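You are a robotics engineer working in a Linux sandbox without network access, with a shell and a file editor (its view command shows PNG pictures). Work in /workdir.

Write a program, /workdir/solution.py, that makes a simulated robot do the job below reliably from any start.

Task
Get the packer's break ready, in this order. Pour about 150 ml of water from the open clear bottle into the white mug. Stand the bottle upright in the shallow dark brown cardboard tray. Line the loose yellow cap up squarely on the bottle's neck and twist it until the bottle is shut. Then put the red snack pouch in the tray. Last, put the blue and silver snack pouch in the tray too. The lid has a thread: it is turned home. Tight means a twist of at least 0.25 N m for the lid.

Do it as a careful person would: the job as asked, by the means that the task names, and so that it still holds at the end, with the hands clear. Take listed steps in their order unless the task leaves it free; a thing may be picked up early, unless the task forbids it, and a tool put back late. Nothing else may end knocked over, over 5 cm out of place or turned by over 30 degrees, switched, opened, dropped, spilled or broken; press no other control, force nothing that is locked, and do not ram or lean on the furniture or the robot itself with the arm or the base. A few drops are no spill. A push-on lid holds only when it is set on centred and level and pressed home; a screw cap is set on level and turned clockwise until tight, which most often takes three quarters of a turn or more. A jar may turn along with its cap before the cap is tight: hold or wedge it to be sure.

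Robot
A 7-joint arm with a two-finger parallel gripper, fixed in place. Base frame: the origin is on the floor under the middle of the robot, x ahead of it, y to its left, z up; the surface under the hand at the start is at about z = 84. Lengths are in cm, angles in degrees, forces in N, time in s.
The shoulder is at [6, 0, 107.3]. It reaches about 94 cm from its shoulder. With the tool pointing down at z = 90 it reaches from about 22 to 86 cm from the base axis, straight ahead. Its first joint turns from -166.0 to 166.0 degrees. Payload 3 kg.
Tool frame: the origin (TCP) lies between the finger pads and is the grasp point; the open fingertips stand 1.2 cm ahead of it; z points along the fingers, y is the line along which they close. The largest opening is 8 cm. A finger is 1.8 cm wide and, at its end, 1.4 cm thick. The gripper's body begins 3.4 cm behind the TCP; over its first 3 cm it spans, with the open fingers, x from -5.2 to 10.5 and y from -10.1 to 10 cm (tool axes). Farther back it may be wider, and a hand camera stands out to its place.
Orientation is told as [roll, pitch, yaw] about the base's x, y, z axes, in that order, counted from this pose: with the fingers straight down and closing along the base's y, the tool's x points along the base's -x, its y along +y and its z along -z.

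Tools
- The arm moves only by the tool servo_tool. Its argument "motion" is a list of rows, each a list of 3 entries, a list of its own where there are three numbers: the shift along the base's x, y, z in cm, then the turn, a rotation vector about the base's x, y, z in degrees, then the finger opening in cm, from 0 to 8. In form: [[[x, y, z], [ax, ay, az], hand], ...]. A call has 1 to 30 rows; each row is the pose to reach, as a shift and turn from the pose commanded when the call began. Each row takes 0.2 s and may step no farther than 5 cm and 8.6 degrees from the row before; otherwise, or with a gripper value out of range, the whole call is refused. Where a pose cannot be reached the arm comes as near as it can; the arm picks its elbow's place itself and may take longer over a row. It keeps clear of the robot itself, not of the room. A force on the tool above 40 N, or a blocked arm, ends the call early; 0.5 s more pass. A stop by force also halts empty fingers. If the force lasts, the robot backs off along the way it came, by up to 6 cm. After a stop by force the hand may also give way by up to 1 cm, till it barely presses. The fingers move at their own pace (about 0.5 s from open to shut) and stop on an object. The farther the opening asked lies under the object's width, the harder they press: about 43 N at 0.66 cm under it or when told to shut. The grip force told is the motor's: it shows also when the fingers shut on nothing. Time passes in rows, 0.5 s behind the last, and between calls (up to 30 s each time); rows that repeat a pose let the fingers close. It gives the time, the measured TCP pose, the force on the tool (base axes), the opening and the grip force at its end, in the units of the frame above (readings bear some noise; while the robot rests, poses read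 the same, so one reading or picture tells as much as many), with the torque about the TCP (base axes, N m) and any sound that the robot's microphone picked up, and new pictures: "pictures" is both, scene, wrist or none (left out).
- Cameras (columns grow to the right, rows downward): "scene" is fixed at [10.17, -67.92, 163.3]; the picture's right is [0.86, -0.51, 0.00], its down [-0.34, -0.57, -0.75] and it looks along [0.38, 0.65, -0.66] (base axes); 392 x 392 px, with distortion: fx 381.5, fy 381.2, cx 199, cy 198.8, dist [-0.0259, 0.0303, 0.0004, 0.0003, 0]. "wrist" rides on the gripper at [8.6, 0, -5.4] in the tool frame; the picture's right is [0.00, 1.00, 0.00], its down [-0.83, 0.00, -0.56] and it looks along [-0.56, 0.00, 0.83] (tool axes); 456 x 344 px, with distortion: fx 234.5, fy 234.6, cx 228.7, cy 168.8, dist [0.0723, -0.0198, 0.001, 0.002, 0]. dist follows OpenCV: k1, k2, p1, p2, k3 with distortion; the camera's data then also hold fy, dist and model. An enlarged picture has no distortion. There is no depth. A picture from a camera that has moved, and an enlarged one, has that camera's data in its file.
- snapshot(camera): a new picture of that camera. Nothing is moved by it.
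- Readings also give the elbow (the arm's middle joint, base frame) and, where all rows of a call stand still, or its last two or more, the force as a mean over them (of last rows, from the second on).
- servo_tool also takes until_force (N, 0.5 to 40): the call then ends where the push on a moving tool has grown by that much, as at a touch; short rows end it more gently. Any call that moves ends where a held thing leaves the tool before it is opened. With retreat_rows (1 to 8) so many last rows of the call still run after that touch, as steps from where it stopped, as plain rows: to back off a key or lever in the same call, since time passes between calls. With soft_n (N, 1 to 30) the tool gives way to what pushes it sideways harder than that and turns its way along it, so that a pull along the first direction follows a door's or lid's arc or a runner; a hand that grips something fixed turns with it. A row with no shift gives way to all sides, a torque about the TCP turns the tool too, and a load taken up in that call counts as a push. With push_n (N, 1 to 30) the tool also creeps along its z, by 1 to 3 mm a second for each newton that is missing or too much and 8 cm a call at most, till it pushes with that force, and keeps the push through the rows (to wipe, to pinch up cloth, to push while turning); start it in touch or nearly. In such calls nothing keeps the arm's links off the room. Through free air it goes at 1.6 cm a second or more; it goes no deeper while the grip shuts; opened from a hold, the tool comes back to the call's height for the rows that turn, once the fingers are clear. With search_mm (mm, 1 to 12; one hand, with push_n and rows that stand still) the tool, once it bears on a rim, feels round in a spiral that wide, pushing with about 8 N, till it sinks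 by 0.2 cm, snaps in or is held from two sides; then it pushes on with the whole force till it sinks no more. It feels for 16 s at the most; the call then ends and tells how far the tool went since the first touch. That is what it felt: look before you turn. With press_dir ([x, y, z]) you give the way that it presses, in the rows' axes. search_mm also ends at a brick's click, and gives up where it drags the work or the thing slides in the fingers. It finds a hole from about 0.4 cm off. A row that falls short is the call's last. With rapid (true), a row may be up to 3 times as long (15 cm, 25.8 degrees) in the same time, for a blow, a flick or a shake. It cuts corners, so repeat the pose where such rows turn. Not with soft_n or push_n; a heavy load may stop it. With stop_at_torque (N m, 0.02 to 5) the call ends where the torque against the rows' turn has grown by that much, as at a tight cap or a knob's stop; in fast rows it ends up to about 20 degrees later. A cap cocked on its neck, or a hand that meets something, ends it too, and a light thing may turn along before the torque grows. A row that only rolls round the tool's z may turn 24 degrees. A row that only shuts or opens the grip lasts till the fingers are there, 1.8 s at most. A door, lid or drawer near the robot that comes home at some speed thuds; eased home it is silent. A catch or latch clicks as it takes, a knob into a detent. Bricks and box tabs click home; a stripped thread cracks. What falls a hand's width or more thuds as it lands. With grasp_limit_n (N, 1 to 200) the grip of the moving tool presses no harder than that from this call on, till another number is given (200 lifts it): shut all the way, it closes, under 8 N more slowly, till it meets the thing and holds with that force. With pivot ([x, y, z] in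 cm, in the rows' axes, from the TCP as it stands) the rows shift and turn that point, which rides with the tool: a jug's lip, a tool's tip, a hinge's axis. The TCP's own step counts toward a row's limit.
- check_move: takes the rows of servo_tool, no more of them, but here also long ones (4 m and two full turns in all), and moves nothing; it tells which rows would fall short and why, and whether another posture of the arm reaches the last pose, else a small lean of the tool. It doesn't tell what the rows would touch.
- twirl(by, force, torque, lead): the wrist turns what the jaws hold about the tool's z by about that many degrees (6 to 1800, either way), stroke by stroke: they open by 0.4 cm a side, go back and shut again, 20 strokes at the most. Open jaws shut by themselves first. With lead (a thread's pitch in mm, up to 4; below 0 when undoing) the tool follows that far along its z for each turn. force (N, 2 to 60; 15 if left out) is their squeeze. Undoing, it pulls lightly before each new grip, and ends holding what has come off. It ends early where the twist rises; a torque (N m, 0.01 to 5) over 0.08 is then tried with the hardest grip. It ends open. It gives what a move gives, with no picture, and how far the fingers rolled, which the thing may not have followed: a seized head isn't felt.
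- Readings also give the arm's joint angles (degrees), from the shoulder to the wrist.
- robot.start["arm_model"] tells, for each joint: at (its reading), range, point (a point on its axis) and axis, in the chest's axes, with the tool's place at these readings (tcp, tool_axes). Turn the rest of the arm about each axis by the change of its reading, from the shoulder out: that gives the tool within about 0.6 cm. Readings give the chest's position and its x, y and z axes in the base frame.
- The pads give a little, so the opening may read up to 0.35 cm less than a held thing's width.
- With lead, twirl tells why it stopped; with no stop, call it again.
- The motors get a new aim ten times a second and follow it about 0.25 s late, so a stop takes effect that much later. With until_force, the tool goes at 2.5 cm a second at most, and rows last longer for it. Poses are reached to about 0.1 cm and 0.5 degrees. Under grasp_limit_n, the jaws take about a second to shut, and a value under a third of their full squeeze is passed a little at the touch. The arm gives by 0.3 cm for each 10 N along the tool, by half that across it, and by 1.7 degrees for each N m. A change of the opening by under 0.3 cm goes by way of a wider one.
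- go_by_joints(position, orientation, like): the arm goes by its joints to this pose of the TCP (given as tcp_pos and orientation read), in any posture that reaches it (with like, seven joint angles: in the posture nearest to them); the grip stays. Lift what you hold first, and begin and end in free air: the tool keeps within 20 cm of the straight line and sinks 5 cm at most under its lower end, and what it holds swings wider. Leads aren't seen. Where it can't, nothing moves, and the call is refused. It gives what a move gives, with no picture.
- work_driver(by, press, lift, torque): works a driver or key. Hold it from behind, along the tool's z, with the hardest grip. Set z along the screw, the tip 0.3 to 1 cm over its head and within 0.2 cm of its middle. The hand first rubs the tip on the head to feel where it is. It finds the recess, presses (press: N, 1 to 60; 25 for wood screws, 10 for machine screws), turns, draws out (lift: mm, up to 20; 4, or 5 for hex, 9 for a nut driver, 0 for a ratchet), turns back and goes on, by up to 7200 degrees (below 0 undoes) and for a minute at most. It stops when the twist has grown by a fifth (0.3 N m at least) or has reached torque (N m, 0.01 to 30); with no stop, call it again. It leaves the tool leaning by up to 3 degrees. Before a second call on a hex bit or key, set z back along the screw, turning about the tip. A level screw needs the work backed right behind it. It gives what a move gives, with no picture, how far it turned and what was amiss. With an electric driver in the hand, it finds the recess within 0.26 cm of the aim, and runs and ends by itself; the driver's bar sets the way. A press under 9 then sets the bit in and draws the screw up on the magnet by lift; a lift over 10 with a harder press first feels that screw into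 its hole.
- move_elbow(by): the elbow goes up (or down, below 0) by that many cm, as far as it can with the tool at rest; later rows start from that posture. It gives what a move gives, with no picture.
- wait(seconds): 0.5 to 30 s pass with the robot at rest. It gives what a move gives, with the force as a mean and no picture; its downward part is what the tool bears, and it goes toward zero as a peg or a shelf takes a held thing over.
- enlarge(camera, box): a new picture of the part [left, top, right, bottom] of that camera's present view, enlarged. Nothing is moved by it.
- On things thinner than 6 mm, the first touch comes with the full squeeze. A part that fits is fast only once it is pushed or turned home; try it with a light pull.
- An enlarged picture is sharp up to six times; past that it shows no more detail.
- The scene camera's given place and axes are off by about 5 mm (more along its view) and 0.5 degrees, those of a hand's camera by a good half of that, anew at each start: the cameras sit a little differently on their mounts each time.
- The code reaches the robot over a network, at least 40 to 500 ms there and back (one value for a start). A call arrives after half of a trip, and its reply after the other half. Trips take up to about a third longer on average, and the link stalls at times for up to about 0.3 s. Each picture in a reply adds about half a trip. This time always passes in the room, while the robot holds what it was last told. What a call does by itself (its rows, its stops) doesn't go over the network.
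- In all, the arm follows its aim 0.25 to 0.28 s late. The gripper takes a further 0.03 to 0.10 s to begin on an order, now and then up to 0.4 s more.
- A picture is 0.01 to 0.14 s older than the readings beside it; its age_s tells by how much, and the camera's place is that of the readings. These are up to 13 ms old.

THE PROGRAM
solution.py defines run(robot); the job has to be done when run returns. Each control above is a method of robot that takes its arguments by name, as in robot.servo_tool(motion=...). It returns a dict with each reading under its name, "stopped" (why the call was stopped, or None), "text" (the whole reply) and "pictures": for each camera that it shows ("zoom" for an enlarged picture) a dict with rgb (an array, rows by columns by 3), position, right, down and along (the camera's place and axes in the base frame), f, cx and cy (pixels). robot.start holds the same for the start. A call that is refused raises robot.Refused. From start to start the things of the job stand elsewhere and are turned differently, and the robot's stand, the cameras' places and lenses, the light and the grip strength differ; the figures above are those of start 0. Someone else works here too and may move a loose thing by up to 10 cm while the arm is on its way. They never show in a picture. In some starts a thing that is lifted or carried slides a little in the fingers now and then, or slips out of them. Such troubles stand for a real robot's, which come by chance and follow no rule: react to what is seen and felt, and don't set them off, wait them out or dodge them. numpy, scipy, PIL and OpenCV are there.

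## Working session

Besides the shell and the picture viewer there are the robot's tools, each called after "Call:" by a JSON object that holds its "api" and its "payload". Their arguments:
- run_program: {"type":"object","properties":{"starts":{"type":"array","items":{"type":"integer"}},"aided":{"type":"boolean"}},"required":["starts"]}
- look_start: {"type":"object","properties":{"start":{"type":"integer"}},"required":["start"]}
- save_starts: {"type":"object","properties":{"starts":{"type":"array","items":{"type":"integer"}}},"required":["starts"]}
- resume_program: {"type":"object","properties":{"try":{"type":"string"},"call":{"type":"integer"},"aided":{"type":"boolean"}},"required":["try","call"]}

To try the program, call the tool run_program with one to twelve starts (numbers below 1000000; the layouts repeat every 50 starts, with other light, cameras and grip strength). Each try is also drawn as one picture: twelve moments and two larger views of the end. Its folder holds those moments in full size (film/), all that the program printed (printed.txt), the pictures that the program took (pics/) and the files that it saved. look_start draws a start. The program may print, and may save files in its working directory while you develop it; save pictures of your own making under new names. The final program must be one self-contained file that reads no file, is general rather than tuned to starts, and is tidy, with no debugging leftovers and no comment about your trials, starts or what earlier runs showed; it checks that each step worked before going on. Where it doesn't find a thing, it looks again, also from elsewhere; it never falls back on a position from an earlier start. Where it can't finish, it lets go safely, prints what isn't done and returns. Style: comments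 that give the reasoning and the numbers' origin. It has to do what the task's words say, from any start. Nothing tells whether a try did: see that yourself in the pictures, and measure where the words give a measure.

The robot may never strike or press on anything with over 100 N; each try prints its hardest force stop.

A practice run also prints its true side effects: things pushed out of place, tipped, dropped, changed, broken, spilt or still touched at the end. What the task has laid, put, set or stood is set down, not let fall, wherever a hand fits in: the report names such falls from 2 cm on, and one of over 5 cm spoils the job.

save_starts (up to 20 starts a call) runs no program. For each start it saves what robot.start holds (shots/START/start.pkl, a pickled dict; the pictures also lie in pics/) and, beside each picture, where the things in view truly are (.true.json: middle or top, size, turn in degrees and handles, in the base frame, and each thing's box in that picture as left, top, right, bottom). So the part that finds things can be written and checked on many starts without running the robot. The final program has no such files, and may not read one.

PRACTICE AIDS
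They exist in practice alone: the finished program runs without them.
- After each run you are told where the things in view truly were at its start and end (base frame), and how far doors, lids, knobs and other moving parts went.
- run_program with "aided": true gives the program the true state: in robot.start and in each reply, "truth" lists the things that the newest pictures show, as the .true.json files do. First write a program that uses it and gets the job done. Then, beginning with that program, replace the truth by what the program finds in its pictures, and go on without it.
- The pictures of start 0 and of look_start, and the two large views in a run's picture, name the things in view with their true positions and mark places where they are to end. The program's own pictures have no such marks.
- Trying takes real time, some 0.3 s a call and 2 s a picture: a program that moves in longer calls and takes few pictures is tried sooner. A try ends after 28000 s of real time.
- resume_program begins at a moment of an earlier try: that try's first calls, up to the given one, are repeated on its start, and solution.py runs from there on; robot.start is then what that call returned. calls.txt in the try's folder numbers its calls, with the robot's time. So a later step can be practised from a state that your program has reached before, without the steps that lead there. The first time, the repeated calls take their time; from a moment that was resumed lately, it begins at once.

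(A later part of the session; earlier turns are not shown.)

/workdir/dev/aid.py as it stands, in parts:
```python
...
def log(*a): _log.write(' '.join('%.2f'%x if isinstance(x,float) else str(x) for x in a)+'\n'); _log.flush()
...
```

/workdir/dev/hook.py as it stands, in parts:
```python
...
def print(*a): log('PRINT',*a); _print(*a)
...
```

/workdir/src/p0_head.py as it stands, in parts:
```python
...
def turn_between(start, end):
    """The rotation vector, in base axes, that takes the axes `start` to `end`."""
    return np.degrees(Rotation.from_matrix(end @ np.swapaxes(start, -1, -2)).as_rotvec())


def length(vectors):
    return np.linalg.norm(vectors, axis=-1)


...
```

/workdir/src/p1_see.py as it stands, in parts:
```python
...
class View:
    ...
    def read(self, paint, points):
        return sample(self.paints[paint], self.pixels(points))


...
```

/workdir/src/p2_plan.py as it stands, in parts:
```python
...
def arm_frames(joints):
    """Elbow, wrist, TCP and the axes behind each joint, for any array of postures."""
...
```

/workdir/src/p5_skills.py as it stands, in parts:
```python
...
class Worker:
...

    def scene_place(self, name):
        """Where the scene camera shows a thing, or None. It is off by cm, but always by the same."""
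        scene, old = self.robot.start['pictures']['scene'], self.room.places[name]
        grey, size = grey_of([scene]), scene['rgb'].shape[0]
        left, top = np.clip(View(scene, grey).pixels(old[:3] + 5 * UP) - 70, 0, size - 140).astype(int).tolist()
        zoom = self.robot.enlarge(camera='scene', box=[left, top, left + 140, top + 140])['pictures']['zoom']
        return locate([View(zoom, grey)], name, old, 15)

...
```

Call:
{"api": "run_program", "payload": {"starts": [7,13,15,25], "aided": true}}

```text
start 7: the program ran to its end; ended at 702 s after 373 calls; force stops 0; side effects: none; picture: runs/021_start7/film.png
truly, at the start (base frame, cm): water bottle middle [44.7, 27.3, 94.6], turned 0.0 degrees; mug middle [26.3, 29.3, 88.7], turned 108.0 degrees; card tray inside top [81.0, 47.1, 84.4], turned -41.0 degrees; snack pouch middle [64.3, 58.9, 91.1], turned -89.0 degrees; card tray middle [81.0, 47.1, 86.7], turned -41.0 degrees; snack pouch middle [74.0, 7.0, 89.5], turned -162.0 degrees; small carton front flap middle [75.1, 13.6, 99.5], turned to 104.0 degrees (shut 0.0, open 110.0); small carton left flap middle [73.4, 24.9, 99.0], turned to 108.0 degrees (shut 0.0, open 110.0); small carton back flap middle [84.6, 23.1, 99.5], turned to 102.0 degrees (shut 0.0, open 110.0); small carton right flap middle [86.1, 12.2, 99.1], turned to 98.0 degrees (shut 0.0, open 110.0); small carton middle [79.9, 18.4, 90.2], turned -45.0 degrees
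truly, at the end (base frame, cm): water bottle middle [86.6, 45.3, 95.0], turned 93.0 degrees; mug middle [26.3, 29.3, 88.7], turned 108.0 degrees; card tray inside top [80.7, 47.3, 84.4], turned -42.0 degrees; snack pouch middle [79.7, 48.0, 91.4], turned -98.0 degrees; card tray middle [80.7, 47.3, 86.7], turned -42.0 degrees; snack pouch middle [74.4, 49.3, 89.9], turned -87.0 degrees; lid middle [86.6, 45.3, 105.4], turned 177.0 degrees; small carton left flap middle [73.4, 24.9, 99.0], turned to 108.0 degrees (shut 0.0, open 110.0); small carton back flap middle [84.6, 23.1, 99.5], turned to 102.0 degrees (shut 0.0, open 110.0); ctrl key middle [96.9, 47.1, 85.7], slid to -0.0 (shut 0.0, open 0.3); shift key middle [98.7, 47.9, 85.7], slid to -0.0 (shut 0.0, open 0.3); alt key middle [98.9, 45.1, 85.7], slid to -0.0 (shut 0.0, open 0.3); caps key middle [99.7, 49.6, 85.7], slid to -0.0 (shut 0.0, open 0.3); tab key middle [100.9, 51.1, 85.7], slid to -0.0 (shut 0.0, open 0.3); small carton front flap middle [75.1, 13.6, 99.5], turned to 104.0 degrees (shut 0.0, open 110.0); small carton middle [79.9, 18.4, 90.2], turned -45.0 degrees
truly, parts that move: small carton front flap turns from 0 (shut) to 110 (open) degrees: 104 at the start, 104 to 104 on the way, 104 at the end; small carton left flap turns from 0 (shut) to 110 (open) degrees: 108 at the start, 108 to 108 on the way, 108 at the end; small carton back flap turns from 0 (shut) to 110 (open) degrees: 102 at the start, 102 to 102 on the way, 102 at the end; small carton right flap turns from 0 (shut) to 110 (open) degrees: 98 at the start, 98 to 98 on the way, 98 at the end; wide carton front flap turns from 0 (shut) to 150 (open) degrees: 221.2 at the start, 221.2 to 221.2 on the way, 221.2 at the end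; ochre carton front flap turns from 0 (shut) to 150 (open) degrees: 218.2 at the start, 218.2 to 218.2 on the way, 218.2 at the end; ochre carton right flap turns from 0 (shut) to 150 (open) degrees: 217.2 at the start, 217.2 to 217.2 on the way, 217.2 at the end; huge carton right flap turns from 0 (shut) to 150 (open) degrees: 241 at the start, 241 to 241 on the way, 241 at the end
The break is ready.

start 13: the program ran to its end; ended at 769 s after 401 calls; force stops 0; side effects: none; picture: runs/021_start13/film.png
truly, at the start (base frame, cm): water bottle middle [30.3, 29.1, 94.6], turned -65.0 degrees; mug middle [43.9, 23.4, 88.7], turned 126.0 degrees; card tray inside top [65.5, 37.6, 84.4], turned 92.0 degrees; snack pouch middle [42.8, 45.1, 91.1], turned 27.0 degrees; card tray middle [65.5, 37.6, 86.7], turned 92.0 degrees; snack pouch middle [71.6, 3.2, 89.5], turned 155.0 degrees; lid middle [22.6, 36.8, 84.6], turned -45.0 degrees
truly, at the end (base frame, cm): water bottle middle [68.2, 44.7, 95.0], turned 46.0 degrees; mug middle [43.9, 23.4, 88.7], turned 126.0 degrees; card tray inside top [65.5, 38.2, 84.4], turned 92.0 degrees; snack pouch middle [65.5, 36.9, 91.4], turned -24.0 degrees; card tray middle [65.5, 38.2, 86.7], turned 92.0 degrees; snack pouch middle [62.4, 31.7, 89.9], turned -171.0 degrees; small carton left flap middle [73.4, 17.8, 99.0], turned to 108.0 degrees (shut 0.0, open 110.0); huge carton right flap middle [31.5, 83.4, 97.5], turned to 241.0 degrees (shut 0.0, open 150.0)
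truly, parts that move: small carton front flap turns from 0 (shut) to 110 (open) degrees: 104 at the start, 104 to 104 on the way, 104 at the end; ochre carton right flap turns from 0 (shut) to 150 (open) degrees: 217.2 at the start, 217.2 to 217.2 on the way, 217.2 at the end; wide carton right flap turns from 0 (shut) to 150 (open) degrees: 226.2 at the start, 226.2 to 226.2 on the way, 226.2 at the end; large carton right flap turns from 0 (shut) to 150 (open) degrees: 214.3 at the start, 214.3 to 214.3 on the way, 214.3 at the end; huge carton right flap turns from 0 (shut) to 150 (open) degrees: 241 at the start, 241 to 241 on the way, 241 at the end; tall carton right flap turns from 0 (shut) to 150 (open) degrees: 213.3 at the start, 213.3 to 213.3 on the way, 213.3 at the end; small carton left flap turns from 0 (shut) to 110 (open) degrees: 108 at the start, 108 to 108 on the way, 108 at the end; small carton back flap turns from 0 (shut) to 110 (open) degrees: 102 at the start, 102 to 102 on the way, 102 at the end
Trouble: the cap does not go over the neck
The break is ready.

start 15: the program ran to its end; ended at 594 s after 308 calls; force stops 0; side effects: none; picture: runs/021_start15/film.png
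truly, at the start (base frame, cm): water bottle middle [40.9, 40.0, 94.6], turned 93.0 degrees; mug middle [37.1, 24.5, 88.7], turned -66.0 degrees; card tray inside top [76.3, 50.4, 84.4], turned 13.0 degrees; snack pouch middle [61.8, 71.4, 91.1], turned -167.0 degrees; card tray middle [76.3, 50.4, 86.7], turned 13.0 degrees; snack pouch middle [45.4, 30.8, 89.5], turned 49.0 degrees; small carton front flap middle [75.1, 13.6, 99.5], turned to 104.0 degrees (shut 0.0, open 110.0)
truly, at the end (base frame, cm): water bottle middle [82.4, 49.3, 95.0], turned 98.0 degrees; mug middle [37.1, 24.5, 88.7], turned -66.0 degrees; card tray inside top [76.2, 50.6, 84.4], turned 12.0 degrees; snack pouch middle [75.5, 50.0, 91.4], turned 102.0 degrees; card tray middle [76.2, 50.6, 86.7], turned 12.0 degrees; snack pouch middle [69.8, 49.2, 89.9], turned -92.0 degrees; lid middle [82.4, 49.3, 105.4], turned -57.0 degrees; small carton left flap middle [73.4, 24.9, 99.0], turned to 108.0 degrees (shut 0.0, open 110.0); small carton back flap middle [84.6, 23.2, 99.5], turned to 102.0 degrees (shut 0.0, open 110.0); ctrl key middle [96.9, 47.1, 85.7], slid to -0.0 (shut 0.0, open 0.3); shift key middle [98.7, 48.0, 85.7], slid to -0.0 (shut 0.0, open 0.3); caps key middle [99.7, 49.6, 85.7], slid to -0.0 (shut 0.0, open 0.3); alt key middle [98.9, 45.1, 85.7], slid to -0.0 (shut 0.0, open 0.3); tab key middle [100.9, 51.1, 85.7], slid to -0.0 (shut 0.0, open 0.3)
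truly, parts that move: small carton front flap turns from 0 (shut) to 110 (open) degrees: 104 at the start, 104 to 104 on the way, 104 at the end; ochre carton right flap turns from 0 (shut) to 150 (open) degrees: 217.2 at the start, 217.2 to 217.2 on the way, 217.2 at the end; large carton right flap turns from 0 (shut) to 150 (open) degrees: 214.3 at the start, 214.3 to 214.3 on the way, 214.3 at the end; wide carton right flap turns from 0 (shut) to 150 (open) degrees: 226.2 at the start, 226.2 to 226.2 on the way, 226.2 at the end; huge carton right flap turns from 0 (shut) to 150 (open) degrees: 241 at the start, 241 to 241 on the way, 241 at the end; tall carton right flap turns from 0 (shut) to 150 (open) degrees: 213.3 at the start, 213.3 to 213.3 on the way, 213.3 at the end; small carton left flap turns from 0 (shut) to 110 (open) degrees: 108 at the start, 108 to 108 on the way, 108 at the end; small carton back flap turns from 0 (shut) to 110 (open) degrees: 102 at the start, 102 to 102 on the way, 102 at the end
The break is ready.

start 25: the program ran to its end; ended at 579 s after 321 calls; force stops 0; side effects: none; picture: runs/021_start25/film.png
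truly, at the start (base frame, cm): water bottle middle [42.4, 39.6, 94.6], turned 15.0 degrees; mug middle [49.8, 29.8, 88.7], turned 80.0 degrees; card tray inside top [70.1, 39.4, 84.4], turned -132.0 degrees; snack pouch middle [40.7, 51.9, 91.1], turned 17.0 degrees; card tray middle [70.1, 39.4, 86.7], turned -132.0 degrees; snack pouch middle [29.6, 32.8, 89.5], turned 60.0 degrees; small carton front flap middle [71.6, 17.1, 99.5], turned to 104.0 degrees (shut 0.0, open 110.0); small carton left flap middle [69.8, 28.5, 99.0], turned to 108.0 degrees (shut 0.0, open 110.0); small carton back flap middle [81.1, 26.7, 99.5], turned to 102.0 degrees (shut 0.0, open 110.0); small carton right flap middle [82.5, 15.8, 99.1], turned to 98.0 degrees (shut 0.0, open 110.0)
truly, at the end (base frame, cm): water bottle middle [76.5, 42.4, 95.0], turned 146.0 degrees; mug middle [49.8, 29.8, 88.7], turned 80.0 degrees; card tray inside top [70.2, 39.5, 84.4], turned -133.0 degrees; snack pouch middle [69.5, 38.7, 91.4], turned -101.0 degrees; card tray middle [70.2, 39.5, 86.7], turned -133.0 degrees; snack pouch middle [64.0, 36.8, 89.9], turned -86.0 degrees; lid middle [76.5, 42.4, 105.4], turned 98.0 degrees; small carton left flap middle [69.8, 28.5, 99.0], turned to 108.0 degrees (shut 0.0, open 110.0); small carton back flap middle [81.1, 26.7, 99.5], turned to 102.0 degrees (shut 0.0, open 110.0); small carton front flap middle [71.6, 17.1, 99.5], turned to 104.0 degrees (shut 0.0, open 110.0); small carton middle [76.4, 22.0, 90.2], turned -45.0 degrees; ctrl key middle [93.3, 50.6, 85.7], slid to -0.0 (shut 0.0, open 0.3); small carton right flap middle [82.5, 15.8, 99.1], turned to 98.0 degrees (shut 0.0, open 110.0); shift key middle [95.2, 51.5, 85.7], slid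 to -0.0 (shut 0.0, open 0.3); alt key middle [95.4, 48.6, 85.7], slid to -0.0 (shut 0.0, open 0.3); caps key middle [96.2, 53.2, 85.7], slid to -0.0 (shut 0.0, open 0.3)
truly, parts that move: small carton front flap turns from 0 (shut) to 110 (open) degrees: 104 at the start, 104 to 104 on the way, 104 at the end; small carton left flap turns from 0 (shut) to 110 (open) degrees: 108 at the start, 108 to 108 on the way, 108 at the end; small carton back flap turns from 0 (shut) to 110 (open) degrees: 102 at the start, 102 to 102 on the way, 102 at the end; small carton right flap turns from 0 (shut) to 110 (open) degrees: 98 at the start, 98 to 98 on the way, 98 at the end; ctrl key slides from 0 (shut) to 3 (open) mm: -0 at the start, -0 to -0 on the way, -0 at the end; alt key slides from 0 (shut) to 3 (open) mm: -0 at the start, -0 to -0 on the way, -0 at the end; shift key slides from 0 (shut) to 3 (open) mm: -0 at the start, -0 to -0 on the way, -0 at the end; z key slides from 0 (shut) to 3 (open) mm: -0 at the start, -0 to -0 on the way, -0 at the end
Trouble: no spot in the tray can be reached
The break is ready.
```

```bash
cd /workdir; cat > dev/lg.py <<'E'
# digest of a run's log: python3 dev/lg.py 021
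import sys,glob,re
for f in sorted(glob.glob('/workdir/runs/%s*/log.txt'%sys.argv[1])):
    t=open(f).read(); print('==',f.split('/')[-2])
    sc={}
    for m in re.finditer(r'<(\w\w\w) ([\d.]+) #(\d+)>\s+\d+\s+(\w+)|<(\w\w\w) ([\d.]+) #(\d+)>',t):
        if m.group(4)!='scene_place': sc.setdefault(m.group(1) or m.group(5),[]).append((float(m.group(2) or m.group(6)),int(m.group(3) or m.group(7))))
    for m in re.finditer(r'<(-?[\d.]+) #(\d+)>(?:<[^>]*>)?\s+\d+\s+still_there\((\w+)',t): sc.setdefault('s'+m.group(3)[:3],[]).append((float(m.group(1)),int(m.group(2))))
    print(' min',' '.join('%s %.2f#%d'%(k,*min(v)) for k,v in sc.items()))
    w=[float(x) for x in re.findall(r'weigh\((?:8|2\d)\) -> ([\d.]+)',t)]
    print(' weights',w,'ml %.0f'%((w[0]-w[-1])*102) if w else '','| sq',re.findall(r'sq(\d+)',t)[:1],'| costs',' '.join(re.findall(r'Plan\(([\d.]+) [^N]',t)),'| seat tries',len(re.findall(r'set_down\(2\)',t)))
    rel=[int(x) for x in re.findall(r'TURN.* rel (\d+)',t)]; b=re.findall(r'set_down\(1.20\).* y(-?\d+)',t); c=re.findall(r'set_down\(2\).* y(-?\d+)',t)
    print(' rel0',(int(b[-1])-int(c[-1]))%360 if b and c else '',rel)
    for l in t.splitlines():
        e=re.search(r'ERR (\S+) (\S+) (\S+)',l)
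        if re.search(r'PRINT|STOP|SHORT|POSTURE|REFUSED|SOUND|Error|still_there\S+ -> False|inspect\S+ -> True|go\S+ -> None|tilt[3-9]|tilt\d\d',l) or e and (max(abs(float(e.group(1))),abs(float(e.group(2))))>.55 or abs(int(e.group(3)))>12): print('  ',re.sub(r'\s+',' ',l)[:170])
E
python3 dev/lg.py 021; grep -E "set_down\(2\)|still_there\(bottle|check_hold" runs/021_start13/log.txt | tail -23 | sed 's/  */ /g' | cut -c1-130
```

```text
== 021_start13
 min bot 0.43#14 mug 0.63#19 tra 0.72#74 cap 0.57#52 red 0.79#56 blu 1.11#66 sbot 0.80#16 scap 0.63#49 sred 0.82#57 sblu 0.94#69
 weights [4.14, 3.36, 2.67] ml 150 | sq ['41'] | costs 0.3 0.6 7.8 0.5 2.0 0.5 0.5 2.0 12.8 12.8 18.5 11.9 | seat tries 16
 rel0 106 [176, 246, 315, 354, 62, 75]
   ~ POSTURE 113.10 [ 11. -0. 49. 134. -68. 111. -42.] [ 17. -0. 42. 134. -68. 111. -42.] None
   PRINT Trouble: the cap does not go over the neck
    398 let_go() -> None 
   ~ POSTURE 452.90 [ -3. 1. 18. 91. -30. 71. -116.] [ 12. 0. 3. 92. -30. 71. -116.] None
    597 let_go() -> None 
   <blu 1.19 #72> 757 inspect(blue) -> True [ 62.32 31.59 84.4 188.69 0. ] ERR -0.08 -0.11 0 
   PRINT The break is ready.
== 021_start15
 min bot 0.59#14 mug 0.56#19 tra 0.69#56 cap 0.50#39 red 0.80#54 blu 1.12#64 sbot 0.81#17 scap 0.43#62 sred 0.74#51 sblu 1.15#61
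 weights [4.15, 3.43, 2.76, 2.62] ml 156 | sq ['43'] | costs 0.1 0.5 11.4 0.4 2.1 13.2 10.1 9.3 5.9 7.1 | seat tries 1
 rel0 257 [325, 29, 98, 137, 155]
   ~ POSTURE 214.90 [ 90. 1. -26. 126. -73. 110. -51.] [ 82. 1. -18. 126. -73. 110. -50.] None
   ~ POSTURE 291.10 [ -3. 1. 18. 91. -30. 71. -116.] [ 6. 0. 10. 92. -30. 71. -116.] None
    386 let_go() -> None 
   <cap 0.58 #44> 452 inspect(bottle) -> True [82.85 49.16 84.4 0. 0. ] ERR 0.45 -0.14 0 
    REFUSED [21.9 52.8 38.3 67.5 56.1 32.5 80.6] [ 94.69 -26.3 -61.2 131.73 -96.16 88.42 -63.1 ] it found no way there; nothing moved
    REFUSED [21.9 52.8 38.3 67.5 56.1 32.5 80.6] [ 15.24 46.03 39.21 69.51 -108.36 48.54 -83.98] it found no way there; nothing moved
   PRINT The break is ready.
== 021_start25
 min bot 0.67#14 mug 0.68#21 tra 0.70#71 cap 0.54#41 red 0.78#45 blu 1.14#69 sbot 0.63#17 scap 0.49#49 sred 0.79#47 sblu 1.15#66
 weights [4.14, 3.5, 2.55] ml 162 | sq ['29'] | costs 5.7 1.7 1.7 5.6 0.5 2.1 7.3 7.9 6.3 10.9 | seat tries 4
 rel0 149 [207, 275, 343, 22, 48]
   ~~~ POSTURE 238.20 [ 90. 1. -26. 126. -73. 86. -53.] [ 82. 2. -18. 126. -73. 87. -53.] None
    396 let_go() -> None 
   ~~~ POSTURE 438.40 [-23. -1. 60. 120. 65. 63. 71.] [ -7. -1. 44. 120. 64. 63. 72.] None
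    REFUSED [ -3.1 2. 45.3 126.6 71.4 49.7 67.1] [ 47.27 18.23 -11.78 98.07 -61.5 41.11 -89.53] it found no way there; nothing moved
    REFUSED [ -3.1 2. 45.3 126.6 71.4 49.7 67.1] [ 76.4 16.48 -44.08 101.34 -49.46 37.85 -97.39] it found no way there; nothing moved
    REFUSED [ -3.1 2. 45.3 126.6 71.4 49.7 67.1] [ 104.68 18.61 -75.19 103.99 -36.14 36.88 -107.82] it found no way there; nothing moved
    REFUSED [ -3.1 2. 45.3 126.6 71.4 49.7 67.1] [ 85.43 29.45 -66.91 70.78 -10.77 53.95 -131.89] it found no way there; nothing moved
   ~ POSTURE 493.00 [ 93. -0. -18. 122. -33. 97. -37.] [ 83. -0. -8. 122. -33. 97. -37.] None
   PRINT Trouble: no spot in the tray can be reached
    504 let_go() -> None 
   PRINT The break is ready.
== 021_start7
 min bot 0.54#14 mug 0.71#19 tra 0.67#74 cap 0.52#42 red 0.74#51 blu 1.20#72 sbot 0.65#16 scap 0.47#37 sred 0.82#54 sblu 1.09#64
 weights [4.11, 3.21, 2.79, 2.63] ml 151 | sq ['29'] | costs 0.2 0.5 12.8 0.4 3.3 20.3 18.2 18.8 5.3 18.1 17.0 7.8 | seat tries 1
 rel0 17 [58, 103, 147, 192, 237, 259, 275, 277]
    461 let_go() -> None 
   <cap 0.68 #47> 517 inspect(bottle) -> True [86.73 45.28 84.4 0. 0. ] ERR 0.13 -0.02 0 
   ~ POSTURE 585.10 [ 90. -4. -52. 123. -65. 27. -99.] [ 81. -3. -44. 123. -65. 26. -99.] None
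   PRINT The break is ready.
 238 check_hold([0. 0. 3.]) -> None w5.89 sq40 foot[66.79 42.56 96.39] bottle[66.8, 42.5, 106.9] y56 t0 
<1.40 #31> 302 still_there(bottle) -> True [68.13 44.04 84.4 0. 0. ] ERR 0.03 0.04 0 
<1.62 #32> 304 still_there(bottle) -> True [68.15 44.08 84.4 0. 0. ] ERR 0.05 0.08 0 
 304 check_hold([0.97 0.26 0. ]) -> None w3.00 sq41 foot[ 62.87 42.79 107.11] cap[62.6, 42.7, 107.0] y148 t5 
 311 set_down(2) -> 106.44 w3.00 sq42 foot[ 68.14 44.17 106.44] cap[68.0, 44.1, 106.3] y148 t1 
 316 set_down(2) -> 105.79 w3.00 sq41 foot[ 68.25 44.05 105.79] cap[68.1, 44.0, 105.7] y148 t1 
 321 set_down(2) -> 106.40 w3.00 sq41 foot[ 68.12 44.21 106.4 ] cap[67.9, 44.2, 106.3] y147 t1 
 326 set_down(2) -> 106.42 w3.00 sq41 foot[ 67.96 44. 106.42] cap[67.8, 44.0, 106.3] y147 t0 
 331 set_down(2) -> 106.40 w3.00 sq41 foot[ 68.17 43.94 106.4 ] cap[68.0, 43.9, 106.3] y148 t1 
 336 set_down(2) -> 106.40 w3.00 sq42 foot[ 68.14 44.07 106.4 ] cap[68.0, 44.0, 106.3] y148 t1 
 340 set_down(2) -> 106.39 w3.00 sq41 foot[ 68.42 44.16 106.39] cap[68.2, 44.1, 106.3] y148 t1 
 345 set_down(2) -> 106.40 w3.00 sq41 foot[ 68.39 44.33 106.4 ] cap[68.2, 44.3, 106.3] y148 t1 
 350 set_down(2) -> 106.38 w3.00 sq41 foot[ 68.16 44.42 106.38] cap[68.0, 44.4, 106.3] y148 t1 
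 354 set_down(2) -> 106.38 w3.00 sq41 foot[ 67.99 44.4 106.38] cap[67.8, 44.3, 106.3] y148 t1 
 359 set_down(2) -> 106.39 w3.00 sq41 foot[ 67.83 44.1 106.39] cap[67.7, 44.0, 106.3] y148 t1 
 364 set_down(2) -> 106.41 w3.00 sq40 foot[ 67.89 43.9 106.41] cap[67.7, 43.9, 106.3] y147 t1 
 369 set_down(2) -> 106.41 w3.00 sq41 foot[ 68.11 43.78 106.41] cap[67.9, 43.8, 106.3] y148 t1 
 374 set_down(2) -> 106.39 w3.00 sq41 foot[ 68.34 43.87 106.39] cap[68.2, 43.8, 106.3] y147 t1 
<1.40 #43> 459 still_there(bottle) -> True [67.88 44.48 84.4 0. 0. ] ERR -0.02 -0.02 0 
<1.61 #44> 462 still_there(bottle) -> True [67.89 44.56 84.4 0. 0. ] ERR -0.01 0.06 0 
 462 check_hold([0.97 0.26 0. ]) -> None w3.06 sq41 foot[ 62.77 43.12 107.09] cap[62.5, 43.0, 107.4] y-47 t5 
 468 set_down(2) -> 105.97 w3.06 sq41 foot[ 67.91 44.51 105.97] cap[67.6, 44.4, 106.2] y-46 t5 
 474 set_down(2) -> 105.50 w3.06 sq41 foot[ 68.1 44.59 105.5 ] cap[67.8, 44.5, 105.8] y-46 t5 
```

```bash
cd /workdir && grep -E "take\(|check_hold|set_down\(1|put_aside|weigh" runs/021_start13/log.txt | sed 's/  */ /g' | cut -c1-140; grep -E "weigh" runs/021_start25/log.txt | tr -d '\n' | sed 's/  */ /g'; echo; grep -B9 -A12 "no spot" runs/021_start25/log.txt | grep -v "None q" | sed 's/  */ /g' | cut -c1-150; cd dev; cat > t23.py <<'E'
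from sh import *
for a,b in [([21.9,52.8,38.3,67.5,56.1,32.5,80.6],[94.69,-26.3,-61.2,131.73,-96.16,88.42,-63.1]),([21.9,52.8,38.3,67.5,56.1,32.5,80.6],[15.24,46.03,39.21,69.51,-108.36,48.54,-83.98]),([-3.1,2.,45.3,126.6,71.4,49.7,67.1],[47.27,18.23,-11.78,98.07,-61.5,41.11,-89.53]),([-3.1,2.,45.3,126.6,71.4,49.7,67.1],[85.43,29.45,-66.91,70.78,-10.77,53.95,-131.89])]:
    J=np.linspace(a,b,41); _,_,t,f=arm_frames(J)
    print(length(t-np.linspace(t[0],t[-1],41)).max().round(1),(t[:,2].min()-t[[0,-1],2].min()).round(1),t[0],t[-1],length(turn_between(f[6][0],f[6][-1])).round(),length(turn_between(f[6][:-1],f[6][1:])).sum().round())
E
python3 t23.py; grep -A3 -B3 REFUSED ../runs/021_start15/log.txt ../runs/021_start25/log.txt -h | grep -v REFUSED | cut -c1-150
```

```text
 103 take(bottle,[2]) -> None w5.92 sq41 foot[26.11 33.29 96.09] bottle[26.1, 33.3, 106.7] y-65 t0 
 114 check_hold([0. 0. 3.]) -> None w5.92 sq40 foot[42.66 20.5 99.76] bottle[42.6, 20.5, 110.3] y-79 t0 
 146 weigh(25) -> 4.14 
 160 weigh(6) -> 3.59 
 168 weigh(8) -> 3.36 
 178 weigh(6) -> 2.91 
 199 weigh(20) -> 2.67 
 238 check_hold([0. 0. 3.]) -> None w5.89 sq40 foot[66.79 42.56 96.39] bottle[66.8, 42.5, 106.9] y56 t0 
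 244 set_down(10) -> 84.92 w5.82 sq38 foot[66.79 42.36 84.92] bottle[66.8, 42.3, 95.1] y60 t1 
 250 set_down(1.20) -> 84.93 w5.82 sq37 foot[68.13 43.94 84.93] bottle[68.1, 43.9, 95.1] y60 t1 
 290 take(cap,[1]) -> None w3.06 sq41 foot[25.9 36.81 96.05] cap[25.8, 36.8, 96.7] y-45 t0 
 304 check_hold([0.97 0.26 0. ]) -> None w3.00 sq41 foot[ 62.87 42.79 107.11] cap[62.6, 42.7, 107.0] y148 t5 
 398 put_aside(f) -> None 
 447 take(cap,[1]) -> None w3.08 sq41 foot[25.93 36.26 96.06] cap[25.8, 36.3, 96.7] y103 t0 
 462 check_hold([0.97 0.26 0. ]) -> None w3.06 sq41 foot[ 62.77 43.12 107.09] cap[62.5, 43.0, 107.4] y-47 t5 
 658 take(red,[3]) -> None w5.97 sq12 foot[44.86 40.81 95.74] red[44.8, 40.6, 102.9] y27 t0 
 674 set_down(10) -> 84.34 w5.97 sq11 foot[65.8 37.13 84.34] red[65.6, 36.9, 91.5] y-24 t0 
 732 take(blue,[3]) -> None w4.63 sq10 foot[65.84 -2. 95.8 ] blue[65.4, -2.3, 101.4] y173 t3 
 746 set_down(10) -> 84.43 w4.65 sq9 foot[62.91 32.07 84.43] blue[62.6, 31.7, 90.0] y-171 t3 
 140 weigh(25) -> 4.14 153 weigh(6) -> 3.41 161 weigh(8) -> 3.50 171 weigh(6) -> 2.83 192 weigh(20) -> 2.55 
 473 set_down(10) -> 84.38 w6.01 sq11 foot[69.51 38.59 84.38] red[69.6, 38.6, 91.5] y-101 t0 
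<red 0.78 #51> 483 inspect(red) -> False [ 69.39 38.77 84.4 251.81 0. ] ERR -0.11 0.07 -7 
<tra 0.71 #53> 490 inspect(tray) -> False [70.33 39.36 84. 47.45 0. ] ERR 0.13 -0.14 0 
 490 stow(red,blue) -> None cpu23
~ POSTURE 493.00 [ 93. -0. -18. 122. -33. 97. -37.] [ 83. -0. -8. 122. -33. 97. -37.] None
<blu 1.15 #55> 496 inspect(blue) -> False [29.82 32.61 84. 59.34 0. ] ERR 0.22 -0.19 0 
PRINT Trouble: no spot in the tray can be reached
 504 let_go() -> None 
<tra 0.73 #57> 511 inspect(tray) -> False [70.25 39.28 84. 47.38 0. ] ERR 0.05 -0.22 0 
<cap 0.54 #59> 516 inspect(bottle) -> False [76.78 42.06 84.4 0. 0. ] ERR 0.28 -0.34 0 
<red 0.79 #61> 520 inspect(red) -> False [ 69.44 38.6 84.4 255.88 0. ] ERR -0.06 -0.10 -3 cpu5
<blu 1.17 #63> 530 inspect(blue) -> False [29.82 32.62 84. 58.36 0. ] ERR 0.22 -0.18 -1 
~ 538 go([12]) -> Plan(6.3 (blue:-90/38,0) q[ 80 -23 -44 134 20 77 64]) 
<1.43 #64><1.21 #64> 540 still_there(blue) -> True [29.69 32.68 84. 57.3 0. ] ERR 0.09 -0.12 -2 
<1.25 #65><1.22 #65> 543 still_there(blue) -> True [29.65 32.7 84. 57.61 0. ] ERR 0.05 -0.10 -2 
15.6 -2.8 [ 61.68  66.3  106.73] [ 59.96   7.06 117.07] 143.0 266.0
6.5 -2.1 [ 61.68  66.3  106.73] [ 76.25  50.6  113.61] 91.0 309.0
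5.3 -1.6 [ 42.7   46.19 106.87] [ 68.77  38.6  113.5 ] 119.0 267.0
15.1 0.0 [ 42.7   46.19 106.87] [ 68.77  38.6  137.49] 119.0 275.0
<0.80 #50><0.81 #50>  486   still_there(red) -> True [ 61.79  71.37  84.   188.67   0.  ] ERR -0.01 -0.03 -4 
<0.74 #51><0.78 #51>  488   still_there(red) -> True [ 61.91  71.2   84.   193.98   0.  ] ERR 0.11 -0.20 0 
  495  take(red,[3]) -> None w5.92 sq10 foot[62.07 65.36 95.47] red[62.0, 65.6, 102.6] y-166 t0 
~~~~  513  go([18]) -> Plan(9.3 [ 75.34  50.22  84.4  102.4    0.  ] q[ 70  51 -52  73 -40  16 -96])  
  513  still_there(cap) -> True [ 82.85  49.16 104.76   0.     0.  ] ERR 0.45 -0.14 0 
  520  set_down(10) -> 84.33 w5.91 sq10 foot[75.37 50.03 84.33] red[75.6, 50.1, 91.5] y102 t0 
--
<0.79 #47><0.76 #47>  444   still_there(red) -> True [40.63 51.92 84.   17.83  0.  ] ERR -0.07 0.02 0 
<0.83 #48><0.77 #48>  446   still_there(red) -> True [40.79 51.92 84.   16.17  0.  ] ERR 0.09 0.02 0 
  452  take(red,[1]) -> None w6.02 sq11 foot[42.21 46.96 95.77] red[42.3, 47.0, 102.9] y17 t0 
~~  466  go([20]) -> Plan(7.9 [  69.64   38.59   84.4  -102.67    0.  ] q[ -21   59   90   98 -114   87  -88])  
<0.49 #49>  466  still_there(cap) -> True [ 76.79  42.14 104.76   0.     0.  ] ERR 0.29 -0.26 0 
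  473  set_down(10) -> 84.38 w6.01 sq11 foot[69.51 38.59 84.38] red[69.6, 38.6, 91.5] y-101 t0 
```

```bash
cd /workdir; ls; wc -l src/*
```

```text
dev
pics
runs
shots
solution.py
src
start0
  120 src/p0_head.py
  287 src/p1_see.py
  336 src/p2_plan.py
  215 src/p3_ways.py
   61 src/p4_arm.py
  260 src/p5_skills.py
  299 src/p6_job.py
 1578 total
```

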